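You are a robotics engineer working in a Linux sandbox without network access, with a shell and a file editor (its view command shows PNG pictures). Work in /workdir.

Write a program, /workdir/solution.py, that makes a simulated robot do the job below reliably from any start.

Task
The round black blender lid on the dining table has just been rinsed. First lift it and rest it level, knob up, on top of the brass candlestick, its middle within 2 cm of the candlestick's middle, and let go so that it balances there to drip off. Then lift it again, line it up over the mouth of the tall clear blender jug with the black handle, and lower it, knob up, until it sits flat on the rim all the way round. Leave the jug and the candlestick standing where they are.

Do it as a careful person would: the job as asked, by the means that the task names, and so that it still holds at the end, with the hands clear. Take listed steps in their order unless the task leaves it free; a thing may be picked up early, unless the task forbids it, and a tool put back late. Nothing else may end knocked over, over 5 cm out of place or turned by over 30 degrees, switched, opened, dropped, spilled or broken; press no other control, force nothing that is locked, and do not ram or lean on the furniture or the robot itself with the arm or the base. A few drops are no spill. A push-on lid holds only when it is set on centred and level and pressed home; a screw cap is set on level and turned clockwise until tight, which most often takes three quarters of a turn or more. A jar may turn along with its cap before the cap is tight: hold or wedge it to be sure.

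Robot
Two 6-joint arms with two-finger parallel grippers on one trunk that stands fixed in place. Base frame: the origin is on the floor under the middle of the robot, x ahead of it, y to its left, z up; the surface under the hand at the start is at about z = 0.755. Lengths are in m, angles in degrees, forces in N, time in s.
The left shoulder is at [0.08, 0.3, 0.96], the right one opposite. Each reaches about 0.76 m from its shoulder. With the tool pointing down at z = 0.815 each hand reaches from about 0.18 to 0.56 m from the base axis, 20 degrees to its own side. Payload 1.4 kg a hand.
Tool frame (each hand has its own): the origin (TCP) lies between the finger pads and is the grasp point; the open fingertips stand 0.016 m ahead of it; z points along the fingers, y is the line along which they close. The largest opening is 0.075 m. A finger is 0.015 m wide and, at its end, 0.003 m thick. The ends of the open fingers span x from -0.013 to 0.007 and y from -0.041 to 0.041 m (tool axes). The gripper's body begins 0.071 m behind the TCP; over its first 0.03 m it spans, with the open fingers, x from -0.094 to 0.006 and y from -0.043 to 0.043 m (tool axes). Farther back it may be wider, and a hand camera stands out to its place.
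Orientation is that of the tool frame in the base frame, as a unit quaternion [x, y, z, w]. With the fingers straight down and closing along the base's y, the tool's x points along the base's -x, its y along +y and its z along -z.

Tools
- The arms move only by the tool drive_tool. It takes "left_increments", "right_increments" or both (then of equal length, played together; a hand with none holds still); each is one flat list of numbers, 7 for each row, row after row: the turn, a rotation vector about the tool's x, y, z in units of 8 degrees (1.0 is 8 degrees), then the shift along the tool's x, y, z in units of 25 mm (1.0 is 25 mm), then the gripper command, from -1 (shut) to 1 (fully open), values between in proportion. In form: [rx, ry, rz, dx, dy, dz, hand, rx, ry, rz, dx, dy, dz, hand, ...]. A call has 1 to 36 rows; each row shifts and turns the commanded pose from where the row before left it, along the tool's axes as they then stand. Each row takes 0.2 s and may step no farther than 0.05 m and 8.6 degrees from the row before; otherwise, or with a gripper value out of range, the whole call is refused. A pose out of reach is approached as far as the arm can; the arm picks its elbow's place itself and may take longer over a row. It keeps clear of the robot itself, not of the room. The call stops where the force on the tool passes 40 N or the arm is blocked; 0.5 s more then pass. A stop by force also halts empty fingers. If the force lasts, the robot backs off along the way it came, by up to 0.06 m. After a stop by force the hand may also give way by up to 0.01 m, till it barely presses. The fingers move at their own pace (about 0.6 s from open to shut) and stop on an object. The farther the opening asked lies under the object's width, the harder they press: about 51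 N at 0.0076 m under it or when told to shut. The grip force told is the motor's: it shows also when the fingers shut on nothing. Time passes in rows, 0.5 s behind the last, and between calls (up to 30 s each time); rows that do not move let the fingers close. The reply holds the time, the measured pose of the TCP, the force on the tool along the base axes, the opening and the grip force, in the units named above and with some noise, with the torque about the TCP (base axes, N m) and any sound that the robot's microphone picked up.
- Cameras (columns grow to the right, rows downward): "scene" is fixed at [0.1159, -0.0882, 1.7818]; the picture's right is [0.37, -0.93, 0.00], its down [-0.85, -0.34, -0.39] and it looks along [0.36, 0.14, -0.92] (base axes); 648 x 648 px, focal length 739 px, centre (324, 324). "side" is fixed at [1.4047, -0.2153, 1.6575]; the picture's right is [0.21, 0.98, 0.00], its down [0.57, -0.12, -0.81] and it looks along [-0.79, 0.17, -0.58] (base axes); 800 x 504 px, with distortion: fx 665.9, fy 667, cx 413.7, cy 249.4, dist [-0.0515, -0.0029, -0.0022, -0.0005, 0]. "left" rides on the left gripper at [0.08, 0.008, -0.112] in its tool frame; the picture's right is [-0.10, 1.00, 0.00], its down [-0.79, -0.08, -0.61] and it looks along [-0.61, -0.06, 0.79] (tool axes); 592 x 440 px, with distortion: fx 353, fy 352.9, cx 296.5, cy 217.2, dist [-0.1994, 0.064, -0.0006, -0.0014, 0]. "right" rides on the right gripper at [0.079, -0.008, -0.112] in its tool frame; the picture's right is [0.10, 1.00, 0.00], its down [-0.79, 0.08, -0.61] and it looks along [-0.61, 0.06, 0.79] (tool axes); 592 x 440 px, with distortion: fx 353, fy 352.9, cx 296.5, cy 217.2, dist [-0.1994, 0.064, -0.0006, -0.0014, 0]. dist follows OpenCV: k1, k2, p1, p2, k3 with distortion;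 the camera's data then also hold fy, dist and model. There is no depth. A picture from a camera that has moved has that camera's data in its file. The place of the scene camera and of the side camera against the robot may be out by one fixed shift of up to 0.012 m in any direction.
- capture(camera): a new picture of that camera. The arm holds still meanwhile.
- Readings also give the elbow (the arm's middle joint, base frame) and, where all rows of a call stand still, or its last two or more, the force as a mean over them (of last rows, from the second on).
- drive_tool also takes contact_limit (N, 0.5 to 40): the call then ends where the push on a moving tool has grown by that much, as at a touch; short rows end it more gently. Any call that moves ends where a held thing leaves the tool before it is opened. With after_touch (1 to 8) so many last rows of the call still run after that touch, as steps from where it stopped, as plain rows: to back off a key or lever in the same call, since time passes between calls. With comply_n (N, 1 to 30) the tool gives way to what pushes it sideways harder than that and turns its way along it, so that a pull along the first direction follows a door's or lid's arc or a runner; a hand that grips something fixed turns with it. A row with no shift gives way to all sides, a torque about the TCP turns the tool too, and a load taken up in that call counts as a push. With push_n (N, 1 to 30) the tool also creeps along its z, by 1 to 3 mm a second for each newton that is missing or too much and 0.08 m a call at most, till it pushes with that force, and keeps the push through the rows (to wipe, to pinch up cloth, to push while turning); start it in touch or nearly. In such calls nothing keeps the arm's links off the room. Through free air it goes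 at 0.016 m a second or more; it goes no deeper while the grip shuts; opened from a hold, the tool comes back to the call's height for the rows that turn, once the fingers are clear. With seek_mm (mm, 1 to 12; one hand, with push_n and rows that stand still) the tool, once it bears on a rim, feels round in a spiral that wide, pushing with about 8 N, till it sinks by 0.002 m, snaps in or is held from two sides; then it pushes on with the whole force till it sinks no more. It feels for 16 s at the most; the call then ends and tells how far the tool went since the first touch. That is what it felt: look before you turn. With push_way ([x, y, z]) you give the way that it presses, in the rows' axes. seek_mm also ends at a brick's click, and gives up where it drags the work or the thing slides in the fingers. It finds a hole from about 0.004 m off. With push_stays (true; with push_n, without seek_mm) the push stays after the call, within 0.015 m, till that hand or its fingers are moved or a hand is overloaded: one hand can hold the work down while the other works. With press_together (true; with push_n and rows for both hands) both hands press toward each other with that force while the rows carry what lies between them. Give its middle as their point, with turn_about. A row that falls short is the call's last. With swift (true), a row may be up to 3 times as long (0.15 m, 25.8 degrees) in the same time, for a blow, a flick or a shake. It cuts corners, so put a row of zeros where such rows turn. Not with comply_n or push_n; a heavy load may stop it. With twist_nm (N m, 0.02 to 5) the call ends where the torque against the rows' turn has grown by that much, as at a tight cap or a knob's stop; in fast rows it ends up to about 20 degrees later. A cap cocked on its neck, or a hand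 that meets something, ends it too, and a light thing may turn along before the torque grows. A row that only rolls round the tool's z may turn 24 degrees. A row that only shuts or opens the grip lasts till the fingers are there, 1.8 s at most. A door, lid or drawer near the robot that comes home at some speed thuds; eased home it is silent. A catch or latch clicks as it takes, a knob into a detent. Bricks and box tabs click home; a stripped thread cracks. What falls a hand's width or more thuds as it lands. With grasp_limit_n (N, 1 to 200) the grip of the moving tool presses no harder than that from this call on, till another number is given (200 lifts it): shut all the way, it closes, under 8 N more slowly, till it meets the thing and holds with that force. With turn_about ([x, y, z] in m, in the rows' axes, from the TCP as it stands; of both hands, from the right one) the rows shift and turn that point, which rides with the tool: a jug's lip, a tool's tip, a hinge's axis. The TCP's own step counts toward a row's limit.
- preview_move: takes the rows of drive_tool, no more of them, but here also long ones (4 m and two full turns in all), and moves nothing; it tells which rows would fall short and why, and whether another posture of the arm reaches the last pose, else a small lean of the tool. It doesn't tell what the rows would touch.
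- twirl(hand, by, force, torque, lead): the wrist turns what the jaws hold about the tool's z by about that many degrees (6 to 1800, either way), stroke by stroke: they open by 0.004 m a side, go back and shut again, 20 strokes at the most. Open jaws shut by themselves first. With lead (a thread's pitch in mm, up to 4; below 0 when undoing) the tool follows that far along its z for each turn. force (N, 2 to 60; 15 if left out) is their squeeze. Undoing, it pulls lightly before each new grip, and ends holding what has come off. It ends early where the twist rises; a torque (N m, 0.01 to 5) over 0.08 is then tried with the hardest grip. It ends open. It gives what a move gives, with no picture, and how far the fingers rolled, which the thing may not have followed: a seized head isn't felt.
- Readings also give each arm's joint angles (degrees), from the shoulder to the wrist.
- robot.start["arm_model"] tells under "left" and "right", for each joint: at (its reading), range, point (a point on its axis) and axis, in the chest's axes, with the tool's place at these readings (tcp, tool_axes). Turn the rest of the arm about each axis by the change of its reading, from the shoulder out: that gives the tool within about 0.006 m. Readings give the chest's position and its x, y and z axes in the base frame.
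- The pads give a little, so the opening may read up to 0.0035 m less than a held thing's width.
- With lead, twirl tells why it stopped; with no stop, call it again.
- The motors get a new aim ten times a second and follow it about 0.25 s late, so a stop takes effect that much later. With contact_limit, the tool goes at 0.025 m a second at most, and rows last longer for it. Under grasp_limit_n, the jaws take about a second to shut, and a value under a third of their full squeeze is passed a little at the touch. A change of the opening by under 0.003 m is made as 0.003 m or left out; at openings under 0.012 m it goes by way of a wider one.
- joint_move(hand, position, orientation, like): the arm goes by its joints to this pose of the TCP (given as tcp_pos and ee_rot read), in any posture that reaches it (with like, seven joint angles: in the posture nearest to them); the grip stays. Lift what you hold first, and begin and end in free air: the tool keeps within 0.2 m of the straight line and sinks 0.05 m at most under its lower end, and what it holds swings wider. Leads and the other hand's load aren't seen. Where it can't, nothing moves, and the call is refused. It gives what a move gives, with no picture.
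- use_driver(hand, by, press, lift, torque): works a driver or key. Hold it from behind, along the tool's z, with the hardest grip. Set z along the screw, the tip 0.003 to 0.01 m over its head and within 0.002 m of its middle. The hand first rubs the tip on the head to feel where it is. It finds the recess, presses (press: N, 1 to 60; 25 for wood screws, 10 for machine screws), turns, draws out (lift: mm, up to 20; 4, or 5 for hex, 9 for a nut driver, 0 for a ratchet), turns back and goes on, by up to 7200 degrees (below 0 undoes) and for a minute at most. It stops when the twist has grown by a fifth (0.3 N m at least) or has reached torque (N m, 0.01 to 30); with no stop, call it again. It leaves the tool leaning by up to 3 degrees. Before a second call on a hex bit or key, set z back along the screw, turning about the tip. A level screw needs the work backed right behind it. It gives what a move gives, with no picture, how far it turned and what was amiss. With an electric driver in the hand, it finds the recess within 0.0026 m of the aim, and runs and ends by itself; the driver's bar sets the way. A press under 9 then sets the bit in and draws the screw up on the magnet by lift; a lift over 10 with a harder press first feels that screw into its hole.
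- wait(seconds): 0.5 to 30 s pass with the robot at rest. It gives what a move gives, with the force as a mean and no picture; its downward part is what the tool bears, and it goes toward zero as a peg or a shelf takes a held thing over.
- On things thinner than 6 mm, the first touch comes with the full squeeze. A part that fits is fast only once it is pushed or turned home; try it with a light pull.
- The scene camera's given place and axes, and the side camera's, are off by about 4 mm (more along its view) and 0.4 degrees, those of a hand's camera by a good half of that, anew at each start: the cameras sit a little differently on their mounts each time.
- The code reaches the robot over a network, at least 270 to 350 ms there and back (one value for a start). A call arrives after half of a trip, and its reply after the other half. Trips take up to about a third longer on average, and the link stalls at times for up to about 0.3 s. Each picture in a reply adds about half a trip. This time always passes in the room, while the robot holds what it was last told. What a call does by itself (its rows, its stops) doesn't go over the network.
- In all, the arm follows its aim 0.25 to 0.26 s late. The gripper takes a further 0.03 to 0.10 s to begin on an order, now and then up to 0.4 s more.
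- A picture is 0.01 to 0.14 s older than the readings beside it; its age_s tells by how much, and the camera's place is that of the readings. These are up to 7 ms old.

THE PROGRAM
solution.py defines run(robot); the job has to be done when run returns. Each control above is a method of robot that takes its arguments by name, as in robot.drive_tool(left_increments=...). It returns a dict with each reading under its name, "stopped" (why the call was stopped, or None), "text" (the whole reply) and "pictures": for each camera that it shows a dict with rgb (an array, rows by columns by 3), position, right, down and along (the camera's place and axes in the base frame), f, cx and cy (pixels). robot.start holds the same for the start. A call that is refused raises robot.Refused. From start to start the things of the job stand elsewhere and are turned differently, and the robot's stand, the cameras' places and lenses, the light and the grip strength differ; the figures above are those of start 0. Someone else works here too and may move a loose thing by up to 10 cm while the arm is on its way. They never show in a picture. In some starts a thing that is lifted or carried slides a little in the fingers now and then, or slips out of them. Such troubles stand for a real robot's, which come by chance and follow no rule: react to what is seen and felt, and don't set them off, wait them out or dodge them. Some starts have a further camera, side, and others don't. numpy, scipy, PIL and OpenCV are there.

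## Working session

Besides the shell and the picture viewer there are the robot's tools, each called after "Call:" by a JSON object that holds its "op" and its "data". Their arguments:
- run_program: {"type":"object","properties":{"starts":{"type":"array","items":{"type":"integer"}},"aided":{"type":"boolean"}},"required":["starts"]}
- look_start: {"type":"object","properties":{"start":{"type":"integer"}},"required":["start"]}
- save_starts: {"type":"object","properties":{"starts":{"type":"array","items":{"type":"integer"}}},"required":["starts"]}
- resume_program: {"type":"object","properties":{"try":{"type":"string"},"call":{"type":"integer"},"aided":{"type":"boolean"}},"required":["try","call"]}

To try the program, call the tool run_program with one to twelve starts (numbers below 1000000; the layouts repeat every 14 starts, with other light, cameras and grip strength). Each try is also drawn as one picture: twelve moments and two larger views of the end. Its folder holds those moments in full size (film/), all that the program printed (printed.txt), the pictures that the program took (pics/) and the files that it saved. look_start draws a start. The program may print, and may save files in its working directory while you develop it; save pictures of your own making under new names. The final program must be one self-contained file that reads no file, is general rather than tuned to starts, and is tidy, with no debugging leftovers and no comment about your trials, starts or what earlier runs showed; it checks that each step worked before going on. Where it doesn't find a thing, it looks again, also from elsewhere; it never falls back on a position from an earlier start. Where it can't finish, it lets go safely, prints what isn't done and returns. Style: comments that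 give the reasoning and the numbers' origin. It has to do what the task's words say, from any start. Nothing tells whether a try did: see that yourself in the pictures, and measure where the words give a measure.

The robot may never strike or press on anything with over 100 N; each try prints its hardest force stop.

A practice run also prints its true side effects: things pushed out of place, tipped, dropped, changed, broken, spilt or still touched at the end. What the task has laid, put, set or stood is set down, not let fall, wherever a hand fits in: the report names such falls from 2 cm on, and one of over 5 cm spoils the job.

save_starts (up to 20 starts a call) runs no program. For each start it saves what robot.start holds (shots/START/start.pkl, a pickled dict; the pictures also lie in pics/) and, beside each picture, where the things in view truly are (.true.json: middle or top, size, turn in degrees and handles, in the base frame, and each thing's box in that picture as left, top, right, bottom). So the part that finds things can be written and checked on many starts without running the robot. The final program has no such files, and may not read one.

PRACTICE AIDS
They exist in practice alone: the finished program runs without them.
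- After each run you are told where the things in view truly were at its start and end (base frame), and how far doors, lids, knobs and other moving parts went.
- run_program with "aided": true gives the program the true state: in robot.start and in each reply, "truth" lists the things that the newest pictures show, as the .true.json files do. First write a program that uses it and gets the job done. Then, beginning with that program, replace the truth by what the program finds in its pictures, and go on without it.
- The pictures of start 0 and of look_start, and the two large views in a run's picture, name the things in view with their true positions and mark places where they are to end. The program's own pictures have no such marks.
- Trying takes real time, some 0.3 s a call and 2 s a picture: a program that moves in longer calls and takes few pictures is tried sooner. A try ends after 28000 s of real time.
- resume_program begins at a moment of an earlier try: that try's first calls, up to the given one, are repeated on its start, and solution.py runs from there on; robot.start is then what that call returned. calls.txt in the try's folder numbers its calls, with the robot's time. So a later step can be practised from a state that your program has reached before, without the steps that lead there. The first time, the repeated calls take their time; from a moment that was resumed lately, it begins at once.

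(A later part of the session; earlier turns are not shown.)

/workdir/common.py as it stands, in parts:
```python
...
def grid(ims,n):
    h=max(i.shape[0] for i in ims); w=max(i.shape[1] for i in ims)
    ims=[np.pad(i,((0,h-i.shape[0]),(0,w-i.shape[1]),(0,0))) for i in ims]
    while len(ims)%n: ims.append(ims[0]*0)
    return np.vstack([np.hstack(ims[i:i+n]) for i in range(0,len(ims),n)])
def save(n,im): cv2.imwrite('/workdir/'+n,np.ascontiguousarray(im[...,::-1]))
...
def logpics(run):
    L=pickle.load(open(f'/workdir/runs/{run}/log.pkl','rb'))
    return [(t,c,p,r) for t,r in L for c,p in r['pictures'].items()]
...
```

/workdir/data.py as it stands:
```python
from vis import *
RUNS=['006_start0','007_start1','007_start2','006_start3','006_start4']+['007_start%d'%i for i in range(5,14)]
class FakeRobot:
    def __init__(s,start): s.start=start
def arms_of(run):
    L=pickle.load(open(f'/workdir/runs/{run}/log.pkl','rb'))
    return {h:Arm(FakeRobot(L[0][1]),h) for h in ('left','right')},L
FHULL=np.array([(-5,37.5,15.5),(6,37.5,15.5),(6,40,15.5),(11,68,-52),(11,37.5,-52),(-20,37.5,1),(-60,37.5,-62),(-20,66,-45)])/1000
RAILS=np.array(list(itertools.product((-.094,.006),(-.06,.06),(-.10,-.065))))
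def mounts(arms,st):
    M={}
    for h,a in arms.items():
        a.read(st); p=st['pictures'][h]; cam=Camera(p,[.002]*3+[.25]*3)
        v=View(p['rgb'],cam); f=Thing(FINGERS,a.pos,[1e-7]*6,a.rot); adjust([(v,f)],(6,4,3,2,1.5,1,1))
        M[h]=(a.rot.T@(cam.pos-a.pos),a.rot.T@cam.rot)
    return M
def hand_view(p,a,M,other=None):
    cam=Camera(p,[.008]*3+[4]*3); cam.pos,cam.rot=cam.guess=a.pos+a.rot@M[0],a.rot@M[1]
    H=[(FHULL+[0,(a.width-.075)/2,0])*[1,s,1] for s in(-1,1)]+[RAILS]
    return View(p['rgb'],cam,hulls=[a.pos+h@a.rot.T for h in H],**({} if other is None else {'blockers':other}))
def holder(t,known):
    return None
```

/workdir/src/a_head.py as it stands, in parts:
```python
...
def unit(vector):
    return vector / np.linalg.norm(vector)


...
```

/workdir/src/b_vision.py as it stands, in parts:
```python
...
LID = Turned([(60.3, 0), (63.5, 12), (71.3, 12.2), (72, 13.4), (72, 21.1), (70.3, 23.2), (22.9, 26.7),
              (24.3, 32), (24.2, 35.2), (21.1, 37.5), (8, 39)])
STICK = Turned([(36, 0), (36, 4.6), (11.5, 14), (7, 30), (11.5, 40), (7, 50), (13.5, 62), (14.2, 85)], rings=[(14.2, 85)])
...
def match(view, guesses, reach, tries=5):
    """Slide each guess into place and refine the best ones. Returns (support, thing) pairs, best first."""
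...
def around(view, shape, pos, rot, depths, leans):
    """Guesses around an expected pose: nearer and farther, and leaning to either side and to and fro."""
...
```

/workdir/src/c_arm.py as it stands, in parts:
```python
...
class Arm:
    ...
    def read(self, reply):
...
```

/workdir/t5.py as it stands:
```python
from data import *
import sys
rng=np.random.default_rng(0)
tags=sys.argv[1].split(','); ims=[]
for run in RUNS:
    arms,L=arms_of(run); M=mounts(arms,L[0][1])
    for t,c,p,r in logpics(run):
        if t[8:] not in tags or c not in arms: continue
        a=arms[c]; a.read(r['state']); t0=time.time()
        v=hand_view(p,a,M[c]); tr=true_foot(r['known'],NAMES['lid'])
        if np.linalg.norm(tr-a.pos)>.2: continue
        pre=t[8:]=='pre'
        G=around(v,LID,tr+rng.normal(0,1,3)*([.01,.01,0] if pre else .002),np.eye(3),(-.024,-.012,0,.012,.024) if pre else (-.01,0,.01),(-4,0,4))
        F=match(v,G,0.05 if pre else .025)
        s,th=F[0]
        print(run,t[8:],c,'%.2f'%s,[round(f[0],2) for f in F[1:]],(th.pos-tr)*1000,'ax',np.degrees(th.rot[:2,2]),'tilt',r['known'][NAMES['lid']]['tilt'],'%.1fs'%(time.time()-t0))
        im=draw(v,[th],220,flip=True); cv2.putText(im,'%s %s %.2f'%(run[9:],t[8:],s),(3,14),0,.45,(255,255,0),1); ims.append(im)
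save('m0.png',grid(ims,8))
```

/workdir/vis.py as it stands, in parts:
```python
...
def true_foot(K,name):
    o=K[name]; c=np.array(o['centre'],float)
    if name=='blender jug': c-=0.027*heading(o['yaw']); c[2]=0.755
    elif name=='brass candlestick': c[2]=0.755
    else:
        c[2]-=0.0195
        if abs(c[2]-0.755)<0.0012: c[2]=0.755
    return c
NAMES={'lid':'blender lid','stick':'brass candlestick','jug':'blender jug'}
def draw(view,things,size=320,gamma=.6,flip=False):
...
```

View /workdir/m0.png

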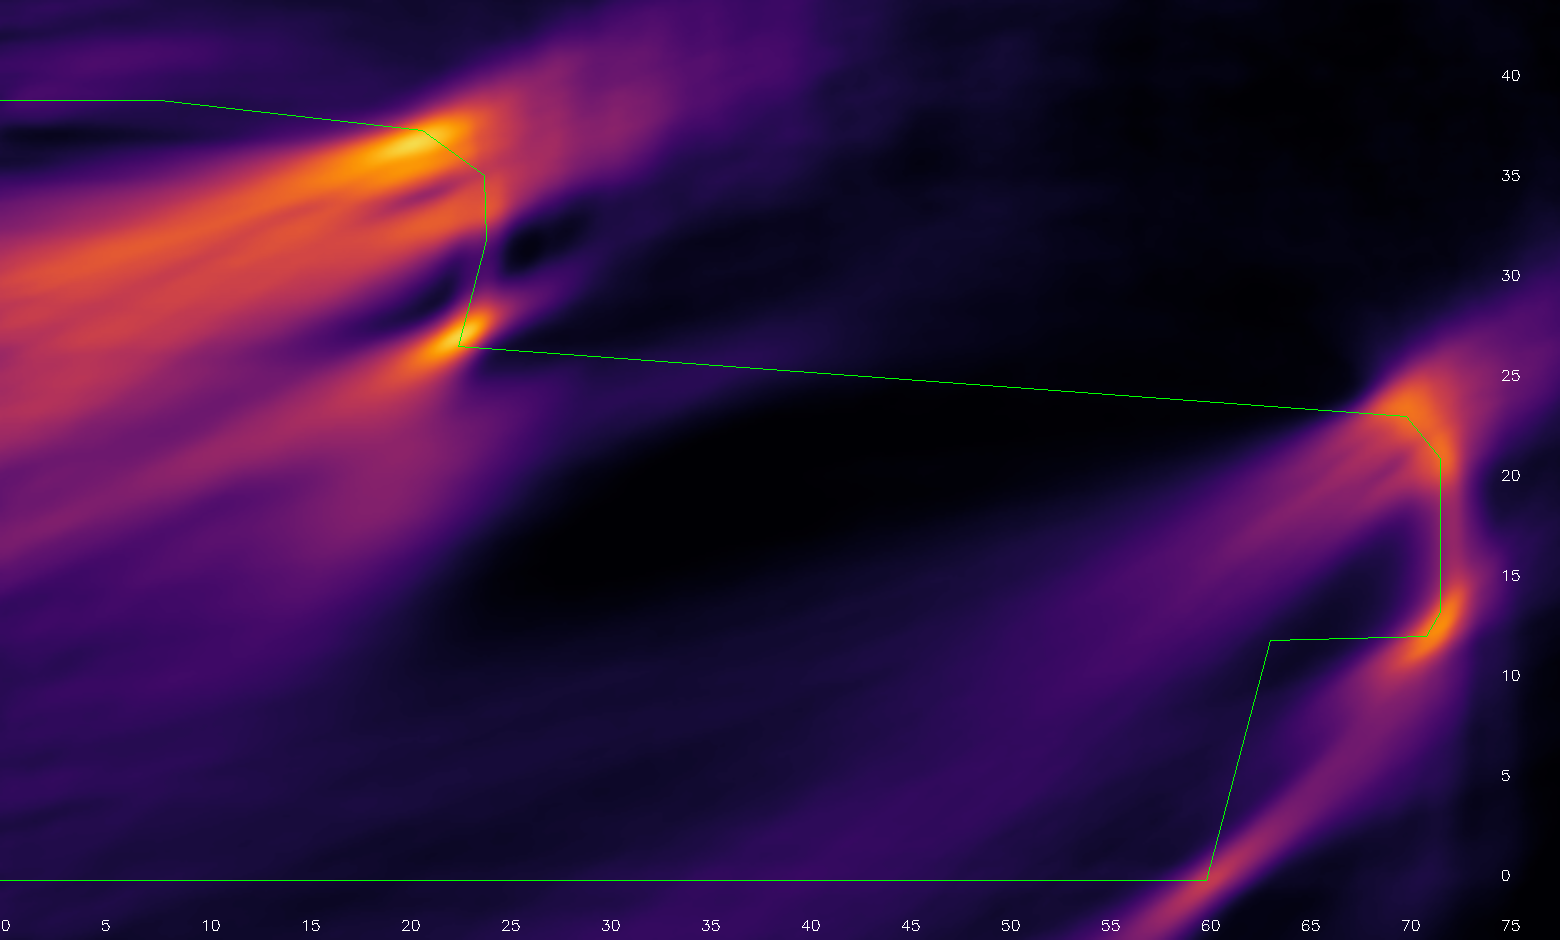

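```bash
cd /workdir && python3 - <<'E'
s=open('src/b_vision.py').read()
s=s.replace("(24.3, 32), (24.2, 35.2), (21.1, 37.5), (8, 39)])","(24.3, 32), (24.2, 35.2), (21.1, 37.5), (8, 39)], rings=[(70.3, 23.2), (22.9, 26.7), (21.1, 37.5)])")
open('src/b_vision.py','w').write(s)
E
sed -i 's/\[round(f\[0\],2) for f in F\[1:\]\]/np.array([f[0] for f in F[1:]])/' t5.py; python3 t5.py pre
```

```text
006_start0 pre right 0.49 [0.41 0.37 0.37 0.34] [-2.15 -0.76 -8.45] ax [ 1.65 -0.74] tilt 0 0.4s
006_start0 pre right 0.49 [0.37 0.37 0.36 0.36] [-2.08 -1.54 -8.31] ax [ 1.81 -0.86] tilt 0 0.4s
006_start0 pre right 0.48 [0.47 0.45 0.38 0.38] [-2.23 -0.6  -8.88] ax [ 1.7  -0.67] tilt 0 0.4s
006_start0 pre left 0.56 [0.56 0.56 0.29 0.29] [ 2.79 -2.1  22.03] ax [-4.43  2.42] tilt 0 0.3s
007_start1 pre right 0.54 [0.54 0.54 0.54 0.54] [-4.05  2.63 -3.68] ax [1.18 0.38] tilt 0 0.4s
007_start1 pre right 0.56 [0.56 0.56 0.56 0.56] [-4.27  0.25 -3.73] ax [1.19 0.47] tilt 0 0.4s
007_start1 pre left 0.54 [0.54 0.54 0.54 0.54] [-9.08 -3.64 -8.64] ax [3.58 0.91] tilt 0 0.3s
007_start2 pre right 0.44 [0.43 0.43 0.43 0.42] [-3.91  2.1   3.18] ax [ 0.37 -2.16] tilt 0 0.3s
007_start2 pre left 0.63 [0.63 0.63 0.63 0.63] [-2.92 -2.99  5.5 ] ax [-0.57 -0.47] tilt 0 0.4s
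006_start3 pre right 0.60 [0.6  0.6  0.6  0.36] [-7.59  1.98 -5.1 ] ax [ 2.12 -3.1 ] tilt 0 0.3s
006_start3 pre left 0.70 [0.7 0.7 0.7 0.7] [ 0.29 -7.73 10.1 ] ax [-0.18  0.1 ] tilt 0 0.2s
006_start4 pre right 0.54 [0.54 0.54 0.54 0.54] [-5.5  -3.62 -7.8 ] ax [ 2.3  -1.36] tilt 0 0.3s
006_start4 pre left 0.61 [0.61 0.61 0.61 0.61] [ -2.98   2.49 -13.56] ax [ 2.62 -1.04] tilt 0 0.4s
007_start5 pre right 0.61 [0.61 0.61 0.61 0.35] [-1.81 -4.19  1.76] ax [0.19 1.35] tilt 0 0.3s
007_start5 pre left 0.51 [0.51 0.51 0.51 0.45] [-1.86 -0.1   4.26] ax [-2.31 -2.6 ] tilt 0 0.4s
007_start6 pre right 0.59 [0.59 0.59 0.59 0.59] [-11.87  -4.29 -16.24] ax [ 4.92 -2.38] tilt 0 0.3s
007_start6 pre left 0.58 [0.58 0.58 0.58 0.58] [-2.46 -6.35 20.59] ax [-3.81  0.56] tilt 0 0.4s
007_start7 pre right 0.49 [0.48 0.48 0.46 0.37] [ 3.36  2.49 10.74] ax [-3.69  3.59] tilt 0 0.4s
007_start7 pre left 0.57 [0.57 0.57 0.57 0.57] [1.96 4.24 2.05] ax [-0.29 -0.93] tilt 0 0.3s
007_start8 pre right 0.61 [0.61 0.61 0.61 0.61] [-7.35 -0.51 -7.25] ax [ 2.36 -1.2 ] tilt 0 0.3s
007_start8 pre right 0.61 [0.61 0.61 0.61 0.61] [-7.18 -0.77 -7.45] ax [ 2.1  -1.44] tilt 0 0.3s
007_start8 pre left 0.58 [0.58 0.58 0.58 0.58] [-4.12 -5.65 16.49] ax [-3.38 -0.79] tilt 0 0.4s
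007_start9 pre right 0.53 [0.53 0.53 0.53 0.53] [ 2.76  9.31 23.53] ax [-5.63  0.33] tilt 0 0.3s
007_start9 pre left 0.51 [0.51 0.5  0.5  0.5 ] [-3.46 -0.22 -1.52] ax [-0.   -0.07] tilt 0 0.4s
007_start10 pre right 0.54 [0.54 0.37 0.36 0.34] [-2.11  0.02  5.28] ax [-1.64  2.21] tilt 0 0.4s
007_start10 pre right 0.56 [0.56 0.56 0.43 0.36] [-2.71 -2.14  1.76] ax [-2.06  1.83] tilt 0 0.4s
007_start10 pre right 0.58 [0.58 0.37 0.34 0.33] [-1.36  0.84  6.19] ax [-2.31  1.53] tilt 0 0.4s
007_start10 pre left 0.55 [0.55 0.55 0.55 0.55] [ -0.92   0.24 -12.16] ax [ 1.9  -2.26] tilt 0 0.4s
007_start11 pre right 0.59 [0.56 0.56 0.56 0.55] [-4.08 -0.69 -1.61] ax [ 1.74 -0.48] tilt 0 0.3s
007_start11 pre right 0.55 [0.55 0.55 0.35 0.34] [-5.81 -2.52 -3.81] ax [1.61 0.  ] tilt 0 0.3s
007_start11 pre left 0.53 [0.53 0.53 0.53 0.53] [-4.48  3.86 -9.91] ax [ 2.2  -1.52] tilt 0 0.4s
007_start12 pre right 0.50 [0.5 0.5 0.5 0.5] [-3.6  -1.14  1.61] ax [-0.63  2.3 ] tilt 0 0.3s
007_start12 pre left 0.56 [0.56 0.56 0.56 0.32] [-2.26  0.75  8.71] ax [-1.64 -1.33] tilt 0 0.3s
007_start13 pre right 0.55 [0.55 0.55 0.55 0.35] [-4.96  1.21 -8.04] ax [1.77 0.58] tilt 0 0.3s
007_start13 pre left 0.52 [0.52 0.52 0.52 0.52] [ 0.19 -1.91 16.77] ax [-3.07  0.27] tilt 0 0.3s
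```

View /workdir/m0.png

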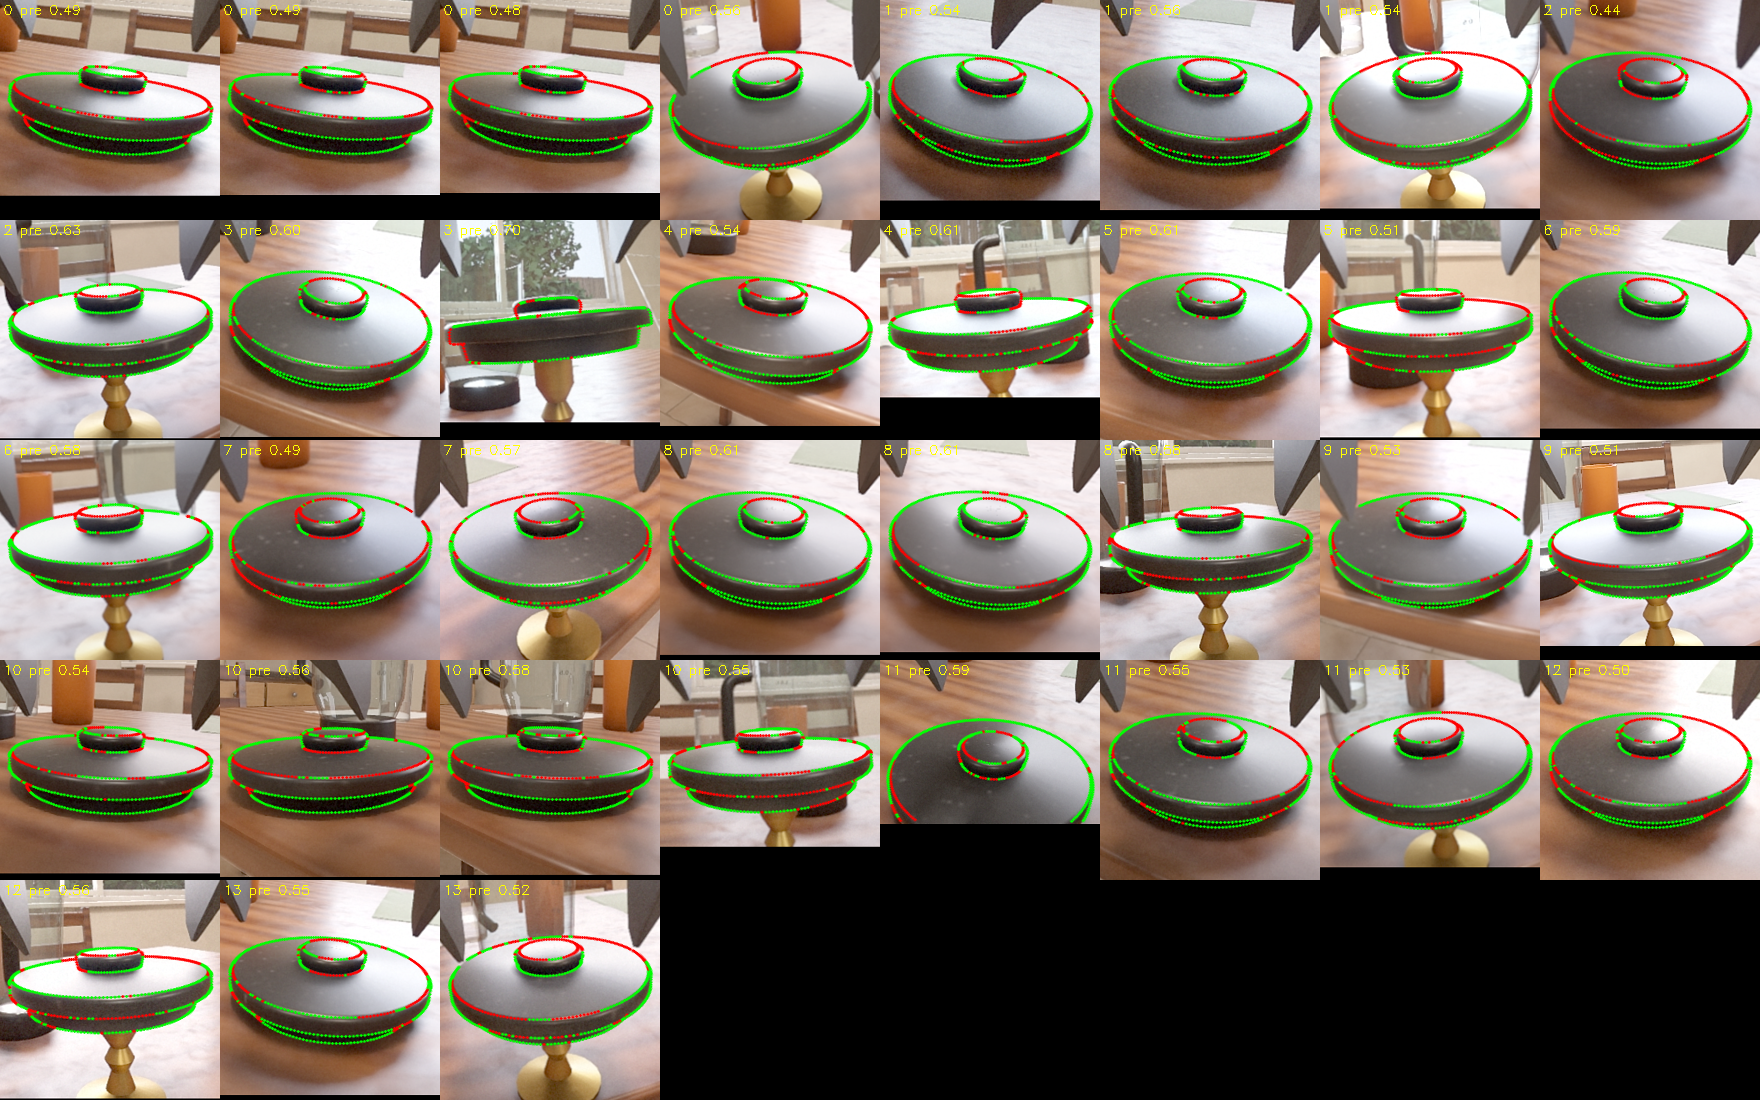

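```bash
cd /workdir && cat > t8.py <<'E'
from data import *
import sys
ims=[]
for run in RUNS[int(sys.argv[1]):int(sys.argv[2])]:
    arms,L=arms_of(run); M=mounts(arms,L[0][1]); last=None
    for t,c,p,r in logpics(run):
        if c not in arms or t=='start': continue
        a=arms[c]; a.read(r['state']); t0=time.time(); tag=t[8:]
        tr=true_foot(r['known'],NAMES['lid'])
        if np.linalg.norm(tr-a.pos)>.17: continue
        v=hand_view(p,a,M[c])
        if tag=='pre' or tag=='lost': G=around(v,LID,tr,np.eye(3),(-.024,-.012,0,.012,.024),(-4,0,4)); reach=.05
        elif tag in('over','near','down','closed') or 'left' in tag: G=around(v,LID,*last,(-.008,0,.008),(-3,0,3)); reach=.02
        else: G=around(v,LID,a.pos+a.rot@inh[0],a.rot@inh[1],(-.008,0,.008),(-3,0,3)); reach=.02
        F=match(v,G,reach); s,th=F[0]; last=th.pos,th.rot; inh=a.rot.T@(th.pos-a.pos),a.rot.T@th.rot
        up=th.rot[:,2]; side=a.rot[:,1]; fw=unit(np.cross(side,up)); d=a.pos-th.pos
        print('%-3s %-12s %-5s %.2f'%(run[9:],tag,c,s),'err',((th.pos-tr)*1000).round(1),'ax',np.degrees(up[:2]).round(1),'T',r['known'][NAMES['lid']]['tilt'],'| tcp in lid',(np.array([d@fw,d@np.cross(up,fw),d@up])*1000).round(1),'tilt %.1f roll %.1f'%(np.degrees(np.arctan2(a.rot[:,2]@fw,-a.rot[:,2]@up)),np.degrees(side@up)),'w',a.width)
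        if s<.47:
            im=draw(v,[th],300,flip=True); cv2.putText(im,'%s %s %.2f'%(run[9:],tag,s),(3,14),0,.45,(255,255,0),1); ims.append(im)
if ims: save('m%s.png'%sys.argv[3],grid(ims,6))
E
python3 t8.py 0 7 0 > o0.txt & python3 t8.py 7 14 1 > o1.txt; wait; head -130 o0.txt
```

```text
0   pre          right 0.49 err [-2.1 -0.7 -8.5] ax [ 1.7 -0.8] T 0 | tcp in lid [-97.    0.7  74. ] tilt 57.3 roll -1.3 w 0.075
0   over         right 0.48 err [-2.4  1.9 -5.6] ax [ 1.8 -0.9] T 0 | tcp in lid [-4.1 -0.8 74.9] tilt 57.9 roll -1.2 w 0.075
0   near         right 0.27 err [-2.   2.8 -9.4] ax [ 5.2 -1.2] T 0 | tcp in lid [-12.4  -0.1  53.8] tilt 60.3 roll -2.4 w 0.075
0   down         right 0.34 err [-1.   1.6 -8.1] ax [ 3.7 -0.6] T 0 | tcp in lid [-6.8 -0.7 45.6] tilt 59.7 roll -1.2 w 0.075
0   closed       right 0.31 err [-1.   0.7 -8. ] ax [ 3.8 -1. ] T 0 | tcp in lid [-6.7 -0.2 45.7] tilt 59.9 roll -1.6 w 0.0504
0   lifted       right 0.30 err [ 3.2 29.2 22.2] ax [8.2 2.6] T 0 | tcp in lid [-13.7 -28.2  44.3] tilt 65.5 roll 1.0 w 0.0002
0   pre          right 0.48 err [-2.1 -1.5 -8.3] ax [ 1.8 -0.9] T 0 | tcp in lid [-94.9   1.1  72.4] tilt 57.8 roll -1.1 w 0.0745
0   over         right 0.46 err [-2.1  2.  -5.5] ax [ 1.9 -0.8] T 0 | tcp in lid [-5.6  1.1 76.4] tilt 58.5 roll -0.9 w 0.0745
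0   near         right 0.39 err [-0.9 -0.2 -5.9] ax [ 1.6 -0.7] T 0 | tcp in lid [-8.3 -0.3 51.5] tilt 56.7 roll -1.4 w 0.0745
0   down         right 0.36 err [-0.9  1.2 -7.9] ax [ 3.8 -0.9] T 0 | tcp in lid [-10.3  -0.   42.3] tilt 58.7 roll -1.7 w 0.0745
0   closed       right 0.35 err [-0.5  1.  -7.8] ax [ 3.6 -0.9] T 0 | tcp in lid [-9.2 -0.5 43.4] tilt 59.2 roll -1.6 w 0.0497
0   lifted       right 0.30 err [-1.2 12.  18.9] ax [9.4 2.2] T 0 | tcp in lid [-13.8 -13.1  40.6] tilt 64.5 roll 0.2 w 0.0502
0   lost         right 0.47 err [-1.   1.6 -4.9] ax [ 1.7 -0.8] T 0 | tcp in lid [-3.9  1.7 72.9] tilt 57.2 roll -1.0 w 0.0
0   pre          right 0.46 err [-1.8 -0.1 -9.5] ax [ 2.2 -1.1] T 0 | tcp in lid [-96.8   2.2  74.7] tilt 57.8 roll -1.2 w 0.0746
0   over         right 0.46 err [-1.3  2.1 -5.7] ax [ 1.8 -0.7] T 0 | tcp in lid [-7.6  1.4 75.2] tilt 58.4 roll -1.4 w 0.0746
0   near         right 0.38 err [ 0.3  0.4 -5.9] ax [ 1.4 -0.8] T 0 | tcp in lid [-7.4  1.3 52.2] tilt 56.9 roll -1.0 w 0.0746
0   down         right 0.36 err [-0.1  0.9 -8.1] ax [ 3.9 -0.9] T 0 | tcp in lid [-11.4  -0.7  43.7] tilt 59.3 roll -1.8 w 0.0746
0   closed       right 0.35 err [-1.   0.8 -8.2] ax [ 3.9 -0.9] T 0 | tcp in lid [-11.6  -0.5  43.2] tilt 59.2 roll -1.7 w 0.0497
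0   lifted       right 0.41 err [-0.1  0.9 -7.2] ax [ 5.  -0.5] T 1 | tcp in lid [-11.8  -0.6  43.1] tilt 59.1 roll -1.5 w 0.0497
0   stick hover  right 0.49 err [ 1.6 -3.9  2.9] ax [3.4 2.8] T 2 | tcp in lid [-11.9   0.1  43. ] tilt 58.6 roll -1.0 w 0.0497
0   stick low    right 0.50 err [ 1.5 -3.5  1.8] ax [3.1 2.2] T 2 | tcp in lid [-12.1   0.1  43.1] tilt 58.6 roll -0.9 w 0.0497
0   stick left   right 0.61 err [ 0.8 -6.1  2.6] ax [ 2.4 -0.6] T 0 | tcp in lid [-109.6    3.1   81.2] tilt 55.1 roll -2.1 w 0.0746
0   pre          left  0.56 err [ 2.8 -2.1 22. ] ax [-4.4  2.4] T 0 | tcp in lid [-93.6  -0.2  84.9] tilt 33.1 roll 1.8 w 0.075
0   over         left  0.49 err [ 2.4 -4.7 14.5] ax [-4.3  2.4] T 0 | tcp in lid [-3.8  3.  58.5] tilt 33.8 roll 1.9 w 0.075
0   near         left  0.45 err [ 0.9 -4.5 13.3] ax [-4.6  1.2] T 1 | tcp in lid [-2.   2.9 40.6] tilt 34.2 roll 0.6 w 0.075
0   down         left  0.51 err [-0.1 -2.3 12.8] ax [-1.4  0.4] T 3 | tcp in lid [-3.3  3.1 40.1] tilt 39.4 roll 0.0 w 0.075
0   closed       left  0.44 err [ 0.  -2.3 12.8] ax [-3.2  0.8] T 2 | tcp in lid [-2.5 -0.6 40.2] tilt 37.8 roll 0.1 w 0.0503
0   lifted       left  0.45 err [ 1.2 -1.7 14.6] ax [-1.5  0.6] T 4 | tcp in lid [-2.7 -0.6 40.5] tilt 37.8 roll -0.1 w 0.0503
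0   jug hover    left  0.50 err [ -2.4 -10.2  15.3] ax [-1.7  0.9] T 3 | tcp in lid [-2.1 -0.2 40.1] tilt 38.0 roll -0.5 w 0.0503
0   jug low      left  0.44 err [ -2.6 -10.1  15.3] ax [-0.8  0.3] T 4 | tcp in lid [-2.  -0.3 40.1] tilt 38.2 roll -0.6 w 0.0503
0   jug left     left  0.56 err [ 1.7 -9.8 24. ] ax [-3.5  3.7] T 0 | tcp in lid [-105.5   -1.7   89.3] tilt 33.6 roll 1.3 w 0.075
1   pre          right 0.54 err [-4.   2.6 -3.7] ax [1.2 0.4] T 0 | tcp in lid [-79.6  54.5  89.7] tilt 42.5 roll 0.3 w 0.075
1   pre          right 0.56 err [-4.3  0.2 -3.7] ax [1.2 0.5] T 0 | tcp in lid [-91.4   0.   94.4] tilt 43.8 roll -0.2 w 0.075
1   over         right 0.57 err [-2.3 -1.6 -2.3] ax [1.4 0.5] T 0 | tcp in lid [-5.6 -0.6 72.6] tilt 43.5 roll 0.5 w 0.075
1   near         right 0.53 err [-2.3  0.2 -2.5] ax [1.3 0.4] T 0 | tcp in lid [-6.1 -0.9 52.2] tilt 43.2 roll 0.3 w 0.075
1   down         right 0.48 err [-2.   0.3 -2.8] ax [1.2 0.3] T 0 | tcp in lid [-5.4 -0.9 42.3] tilt 43.0 roll 0.2 w 0.075
1   closed       right 0.49 err [-1.9  0.  -2.7] ax [1.2 0.4] T 0 | tcp in lid [-5.7 -0.1 41.4] tilt 43.1 roll 0.2 w 0.0504
1   lifted       right 0.53 err [-1.4 -0.7 -1.6] ax [1.9 0.5] T 1 | tcp in lid [-5.9 -0.  41.4] tilt 42.9 roll 0.2 w 0.0504
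1   stick hover  left  0.15 err [-74.8 135.2  36.3] ax [0.4 5.8] T 2 | tcp in lid [ 4.7  4.2 35.2] tilt 40.4 roll 2.9 w 0.075
1   stick hover  right 0.54 err [ 1.8 -7.1  2.9] ax [1.1 2.3] T 2 | tcp in lid [-5.8  0.1 41.4] tilt 43.8 roll 0.1 w 0.0504
1   stick low    right 0.52 err [ 0.9 -6.6  3.7] ax [1.2 2.5] T 2 | tcp in lid [-5.7  0.1 41.2] tilt 43.6 roll 0.2 w 0.0504
1   stick left   right 0.63 err [-2.5 -4.4  2.4] ax [1.2 0.3] T 0 | tcp in lid [-106.9   -1.5   78. ] tilt 41.5 roll -0.5 w 0.075
1   pre          left  0.54 err [-9.1 -3.6 -8.6] ax [3.6 0.9] T 0 | tcp in lid [-92.9   2.9 101.3] tilt 41.0 roll 1.5 w 0.075
1   over         left  0.54 err [-3.7  0.5 -4.7] ax [3.8 0.8] T 0 | tcp in lid [-8.9 -3.1 74.9] tilt 41.5 roll 1.7 w 0.075
1   near         left  0.50 err [-2.6  1.1 -5.6] ax [3.7 0.9] T 0 | tcp in lid [-6.3 -1.7 56.3] tilt 41.7 roll 1.7 w 0.075
1   down         left  0.49 err [-2.   1.2 -5.8] ax [3.5 1. ] T 0 | tcp in lid [-6.3 -1.1 46.5] tilt 41.1 roll 1.6 w 0.075
1   closed       left  0.49 err [-1.7  0.7 -6.7] ax [3.6 0.9] T 0 | tcp in lid [-5.8 -0.6 46. ] tilt 41.5 roll 1.6 w 0.0506
1   lifted       left  0.50 err [-2.6 -0.  -4.9] ax [4.5 1. ] T 1 | tcp in lid [-5.8 -0.6 46. ] tilt 41.4 roll 1.6 w 0.0506
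1   jug hover    left  0.52 err [-2.2  3.7 -5.8] ax [ 4. -0.] T 1 | tcp in lid [-5.8 -0.4 46. ] tilt 41.3 roll 1.2 w 0.0506
1   jug low      left  0.51 err [-2.1  5.9 -5.2] ax [ 4.4 -0. ] T 1 | tcp in lid [-5.8 -0.4 46. ] tilt 41.3 roll 1.2 w 0.0506
1   jug left     left  0.58 err [-8.   2.4 -9.6] ax [3.7 0.1] T 0 | tcp in lid [-102.8    3.6   88.8] tilt 41.2 roll 1.3 w 0.0748
2   pre          right 0.44 err [-3.8  2.1  3.1] ax [ 0.4 -2.2] T 0 | tcp in lid [-91.8  -1.4  94.7] tilt 37.6 roll -1.8 w 0.075
2   over         right 0.44 err [-4.   3.6  2.3] ax [ 0.2 -2.3] T 0 | tcp in lid [-3.9 -0.  68.7] tilt 37.4 roll -2.1 w 0.075
2   near         right 0.37 err [-2.8  0.5  2. ] ax [-0.  -2.3] T 0 | tcp in lid [-1.5 -0.6 49.5] tilt 37.4 roll -2.4 w 0.075
2   down         right 0.43 err [-2.7  2.1  1.8] ax [ 0.3 -2.6] T 0 | tcp in lid [-4.1  0.2 42.8] tilt 37.8 roll -2.5 w 0.075
2   closed       right 0.43 err [-1.7  2.5  1.5] ax [ 0.1 -2.9] T 0 | tcp in lid [-3.9  0.4 42.2] tilt 37.9 roll -2.4 w 0.0514
2   lifted       right 0.45 err [-4.1  1.8  1.1] ax [ 2.9 -1.9] T 3 | tcp in lid [-4.   0.5 42.1] tilt 38.2 roll -2.4 w 0.0514
2   stick hover  left  0.15 err [-111.4  127.8    5.1] ax [-1.3  7. ] T 2 | tcp in lid [ 16.4 -21.8  51.4] tilt 38.9 roll 3.8 w 0.075
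2   stick hover  right 0.49 err [-4.5  1.5  4.8] ax [ 2.4 -1.6] T 2 | tcp in lid [-4.7  0.3 42.6] tilt 38.0 roll -2.6 w 0.0514
2   stick low    right 0.49 err [-2.9  0.   5.4] ax [ 3.  -0.6] T 3 | tcp in lid [-3.9  0.6 42. ] tilt 38.2 roll -2.2 w 0.0514
2   stick left   right 0.54 err [-4.   0.4  7.3] ax [ 2.4 -2.2] T 0 | tcp in lid [-107.     3.7   80.9] tilt 35.9 roll -2.9 w 0.075
2   pre          left  0.63 err [-2.9 -3.   5.5] ax [-0.6 -0.5] T 0 | tcp in lid [-95.9   8.   70.8] tilt 49.4 roll -1.1 w 0.075
2   over         left  0.48 err [ 0.5 -1.7  4. ] ax [-1.  -0.4] T 0 | tcp in lid [-6.2  0.8 65.4] tilt 49.5 roll -0.7 w 0.075
2   near         left  0.44 err [ 0.2 -0.   3.4] ax [-0.7 -0.6] T 0 | tcp in lid [-6.   0.2 46.8] tilt 49.5 roll -1.0 w 0.075
2   down         left  0.53 err [-0.  -1.1  1.9] ax [-0.6 -0.5] T 0 | tcp in lid [-3.3  0.8 39.1] tilt 50.2 roll -0.5 w 0.075
2   closed       left  0.47 err [-0.8  0.   1.8] ax [ 0.2 -0.5] T 0 | tcp in lid [-2.3 -0.1 39.2] tilt 51.4 roll -0.2 w 0.0496
2   lifted       left  0.50 err [-0.7 -0.3  2.9] ax [ 1.1 -0.9] T 2 | tcp in lid [-2.3 -0.1 39.1] tilt 51.2 roll -0.2 w 0.0496
2   jug hover    left  0.54 err [-0.7  3.2  3.3] ax [ 0.6 -0.6] T 1 | tcp in lid [-2.2 -0.2 38.8] tilt 50.8 roll -0.2 w 0.0496
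2   jug low      left  0.54 err [-0.5  2.6  4.3] ax [ 1.1 -0.6] T 2 | tcp in lid [-2.2 -0.2 38.8] tilt 50.8 roll -0.2 w 0.0496
2   jug left     left  0.61 err [-1.   0.3  6.1] ax [-1.  -0.4] T 0 | tcp in lid [-99.3   3.5  97.1] tilt 47.9 roll -0.4 w 0.0745
3   pre          right 0.60 err [-7.6  2.  -5.1] ax [ 2.1 -3.1] T 0 | tcp in lid [-92.6  -0.1 100.4] tilt 39.4 roll -2.9 w 0.075
3   over         right 0.55 err [-5.6  3.6 -2.8] ax [ 2.3 -3.1] T 0 | tcp in lid [-5.   0.6 73. ] tilt 39.5 roll -3.0 w 0.075
3   near         right 0.54 err [-4.6  2.4 -3.2] ax [ 2.1 -3.2] T 0 | tcp in lid [-3.  -0.4 54.1] tilt 39.9 roll -3.9 w 0.075
3   down         right 0.52 err [-4.3  1.  -3.4] ax [ 2.1 -3.4] T 0 | tcp in lid [-3.7 -0.1 42.9] tilt 39.1 roll -3.9 w 0.075
3   closed       right 0.52 err [-4.1 -0.1 -3.4] ax [ 2.1 -3.2] T 0 | tcp in lid [-3.9  0.5 42. ] tilt 39.0 roll -3.9 w 0.0502
3   lifted       right 0.54 err [-4.5  1.4 -2.7] ax [ 3.3 -3. ] T 1 | tcp in lid [-4.   0.5 42.1] tilt 39.0 roll -3.9 w 0.0502
3   stick hover  right 0.52 err [-4.4 -4.8 -0.9] ax [ 4.  -1.2] T 1 | tcp in lid [-4.   0.7 42.1] tilt 39.0 roll -3.9 w 0.0502
3   stick low    right 0.54 err [-4.1 -6.6 -0.5] ax [ 4.4 -0.6] T 2 | tcp in lid [-4.   0.7 42.1] tilt 38.8 roll -3.8 w 0.0502
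3   stick left   right 0.58 err [-5.2 -6.  -3.4] ax [ 3.4 -2.5] T 0 | tcp in lid [-102.     4.    84.5] tilt 37.1 roll -4.5 w 0.075
3   pre          left  0.70 err [ 0.3 -7.8 10.1] ax [-0.2  0.1] T 0 | tcp in lid [-101.3    8.3   53.9] tilt 71.6 roll -0.2 w 0.075
3   over         left  0.67 err [-1.7 -4.1  7.3] ax [-0.9  0.4] T 0 | tcp in lid [-4.   4.7 58.9] tilt 71.6 roll -0.1 w 0.075
3   near         left  0.68 err [-1.8 -3.9  7.5] ax [-1.5  0.4] T 0 | tcp in lid [-6.9  3.9 37.2] tilt 70.2 roll -0.7 w 0.075
3   down         left  0.71 err [-2.4 -2.8  7.2] ax [-1.7  0.6] T 0 | tcp in lid [ 0.   4.5 35.7] tilt 72.1 roll -0.1 w 0.075
3   closed       left  0.67 err [-3.1 -3.1  6.3] ax [-1.6  0.6] T 0 | tcp in lid [ 0.2  0.1 35.8] tilt 72.2 roll 0.0 w 0.0508
3   lifted       left  0.74 err [-2.5 -3.7  8.4] ax [-0.1 -0.7] T 2 | tcp in lid [ 0.2  0.1 35.8] tilt 72.1 roll 0.0 w 0.0508
3   jug hover    left  0.74 err [-1.   0.6 10. ] ax [-0.7 -0.3] T 2 | tcp in lid [ 0.2  0.1 35.7] tilt 72.2 roll -0.1 w 0.0508
3   jug low      left  0.52 err [-1.8  1.8 13. ] ax [-1.3 -0.1] T 3 | tcp in lid [ 1.9 -0.2 34.3] tilt 70.0 roll 0.0 w 0.0508
3   jug left     left  0.69 err [-1.1  0.9 14.2] ax [-2.3  0.3] T 0 | tcp in lid [-98.    1.8  94.1] tilt 69.5 roll 0.2 w 0.075
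4   pre          right 0.54 err [-5.5 -3.6 -7.8] ax [ 2.3 -1.4] T 0 | tcp in lid [-92.6   4.   90.9] tilt 45.5 roll -1.8 w 0.0751
4   over         right 0.55 err [-4.8  0.2 -5.1] ax [ 2.9 -1.5] T 0 | tcp in lid [-2.6  2.5 75.6] tilt 46.5 roll -2.4 w 0.0751
4   near         right 0.47 err [-3.3 -1.3 -5.3] ax [ 2.3 -1.7] T 0 | tcp in lid [-3.9  2.  54.6] tilt 45.7 roll -2.4 w 0.0751
4   down         right 0.48 err [-2.9 -1.4 -5.5] ax [ 2.4 -1.6] T 0 | tcp in lid [-4.6  1.8 44.3] tilt 45.6 roll -2.3 w 0.0751
4   closed       right 0.47 err [-3.  -0.7 -5.6] ax [ 2.3 -1.6] T 0 | tcp in lid [-4.7  0.4 44.2] tilt 45.8 roll -2.4 w 0.051
4   lifted       right 0.48 err [-2.4 -1.3 -4.3] ax [ 3.  -1.4] T 1 | tcp in lid [-4.7  0.4 44.1] tilt 45.7 roll -2.3 w 0.051
4   stick hover  right 0.56 err [-3.1 -5.8  0.8] ax [4.  1.3] T 2 | tcp in lid [-4.9  0.5 44.2] tilt 46.6 roll -2.7 w 0.051
4   stick low    right 0.58 err [-1.1 -7.3  1.5] ax [4.3 1.5] T 2 | tcp in lid [-4.8  0.6 44.1] tilt 46.6 roll -2.6 w 0.051
4   stick left   right 0.63 err [ -0.9 -10.3  -1.8] ax [ 3.2 -0.4] T 0 | tcp in lid [-100.3    6.1   96.9] tilt 44.6 roll -2.8 w 0.0748
4   pre          left  0.61 err [ -2.7   2.5 -13.6] ax [ 2.6 -1. ] T 0 | tcp in lid [-98.    0.5  76.3] tilt 62.8 roll -0.4 w 0.0751
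4   over         left  0.52 err [ 0.3  1.8 -9.1] ax [ 3.2 -0.7] T 0 | tcp in lid [-9.9 -5.  76.4] tilt 63.3 roll 0.0 w 0.0751
4   near         left  0.63 err [-0.2  3.1 -9.7] ax [ 3.  -0.8] T 0 | tcp in lid [-8.2 -0.6 56.4] tilt 63.1 roll 0.2 w 0.0751
4   down         left  0.55 err [  1.    1.1 -11.3] ax [ 3.9 -1.3] T 0 | tcp in lid [-10.3  -0.7  49.5] tilt 64.1 roll -0.2 w 0.0751
4   closed       left  0.55 err [  0.9   1.7 -12.4] ax [ 4.  -1.3] T 0 | tcp in lid [-9.6 -0.2 50. ] tilt 64.5 roll -0.3 w 0.0493
4   lifted       left  0.55 err [  1.2   2.1 -10.7] ax [ 5.  -1.6] T 1 | tcp in lid [-9.7 -0.2 50. ] tilt 64.4 roll -0.3 w 0.0493
4   jug hover    left  0.58 err [ 1.   1.6 -8.5] ax [ 4.3 -1.9] T 1 | tcp in lid [-9.7 -0.1 50. ] tilt 64.5 roll -0.0 w 0.0493
4   jug low      left  0.58 err [ 0.6  1.8 -7.3] ax [ 4.6 -2. ] T 1 | tcp in lid [-9.7 -0.  50. ] tilt 64.4 roll 0.0 w 0.0493
4   jug left     left  0.37 err [41.  13.3 19.2] ax [ 3.1 -1.6] T 0 | tcp in lid [-139.4  -25.4   50.1] tilt 62.5 roll -0.2 w 0.0751
5   pre          right 0.61 err [-1.8 -4.2  1.8] ax [0.2 1.4] T 0 | tcp in lid [-94.6   2.9  94.5] tilt 38.0 roll 1.4 w 0.0749
5   over         right 0.57 err [-0.2 -1.6  1.6] ax [0.2 1.2] T 0 | tcp in lid [-6.8 -1.1 70.4] tilt 38.9 roll 1.0 w 0.0749
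5   near         right 0.53 err [-0.7  0.5  0.8] ax [0.3 1.2] T 0 | tcp in lid [-5.2  0.1 49. ] tilt 38.5 roll 1.3 w 0.0749
5   down         right 0.52 err [-0.5 -0.8  0.7] ax [0.1 1.2] T 0 | tcp in lid [-5.7 -1.7 40.5] tilt 38.4 roll 1.1 w 0.0749
5   closed       right 0.53 err [-0.5 -1.   0.7] ax [0.1 1.1] T 0 | tcp in lid [-5.5  0.  40.1] tilt 38.6 roll 1.0 w 0.05
5   lifted       right 0.57 err [-0.6 -0.7  2.5] ax [1.3 1.3] T 1 | tcp in lid [-5.6  0.1 40.1] tilt 38.5 roll 0.9 w 0.05
5   stick hover  right 0.51 err [-0.7  1.4  4.9] ax [0.1 1.1] T 1 | tcp in lid [-5.6  0.2 40.1] tilt 38.4 roll 0.9 w 0.05
5   stick low    right 0.52 err [-0.9  2.7  4.9] ax [0.7 2.1] T 2 | tcp in lid [-6.7  0.3 40.2] tilt 38.5 roll 0.8 w 0.0497
5   stick left   right 0.56 err [ 2.4 -0.2  4.8] ax [-0.4 -0.3] T 0 | tcp in lid [-106.3    5.2   81.4] tilt 36.7 roll -0.1 w 0.0749
5   pre          left  0.51 err [-1.9 -0.1  4.3] ax [-2.3 -2.6] T 0 | tcp in lid [-94.3   6.8  64.9] tilt 55.0 roll -3.3 w 0.0749
5   over         left  0.46 err [2.4 1.2 3.8] ax [-2.4 -3.5] T 0 | tcp in lid [-5.4  2.2 65.6] tilt 56.4 roll -4.0 w 0.0749
5   near         left  0.41 err [2.8 1.4 0.6] ax [-0.4 -4.2] T 0 | tcp in lid [-10.3   0.4  46.5] tilt 57.6 roll -3.8 w 0.0749
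5   down         left  0.51 err [1.4 0.3 1.1] ax [ 1.  -0.8] T 3 | tcp in lid [-5.3 -1.8 40. ] tilt 57.9 roll -0.2 w 0.0749
5   closed       left  0.55 err [1.9 1.4 1. ] ax [ 0.6 -2.3] T 2 | tcp in lid [-5.1  0.2 40.6] tilt 58.7 roll -1.7 w 0.0508
5   lifted       left  0.57 err [1.9 1.  2.8] ax [ 1.6 -2.9] T 3 | tcp in lid [-5.2  0.2 40.6] tilt 58.7 roll -1.7 w 0.0508
5   jug hover    left  0.56 err [1.8 3.4 3.3] ax [ 1.8 -2.4] T 3 | tcp in lid [-5.2  0.2 40.6] tilt 58.6 roll -1.6 w 0.0508
5   jug low      left  0.56 err [0.3 0.8 4.4] ax [ 2.1 -2.7] T 3 | tcp in lid [-5.3  0.5 40.5] tilt 58.6 roll -1.5 w 0.0508
5   jug left     left  0.67 err [-0.   4.6  6.6] ax [-1.9 -3.2] T 0 | tcp in lid [-103.1    3.7   96.4] tilt 54.6 roll -3.5 w 0.0749
6   pre          right 0.59 err [-11.9  -4.3 -16.2] ax [ 4.9 -2.4] T 0 | tcp in lid [-95.9   9.6 104.1] tilt 42.2 roll -3.2 w 0.075
6   over         right 0.58 err [-7.4  0.4 -8.8] ax [ 5.  -2.4] T 0 | tcp in lid [-1.9  2.  82. ] tilt 42.7 roll -3.3 w 0.075
6   near         right 0.57 err [-6.9  1.2 -9.7] ax [ 4.9 -2.5] T 0 | tcp in lid [-4.7  2.4 61.2] tilt 42.3 roll -3.3 w 0.075
6   down         right 0.52 err [-5.8 -0.5 -9.8] ax [ 4.8 -2.7] T 0 | tcp in lid [-4.9  2.6 50. ] tilt 42.0 roll -3.4 w 0.075
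6   closed       right 0.52 err [-5.4 -1.1 -9.8] ax [ 4.7 -2.6] T 0 | tcp in lid [-3.9  0.9 49.8] tilt 42.3 roll -3.5 w 0.051
6   lifted       right 0.56 err [-5.4 -0.7 -8.9] ax [ 5.9 -2.5] T 1 | tcp in lid [-4.   0.9 49.8] tilt 42.3 roll -3.5 w 0.051
```

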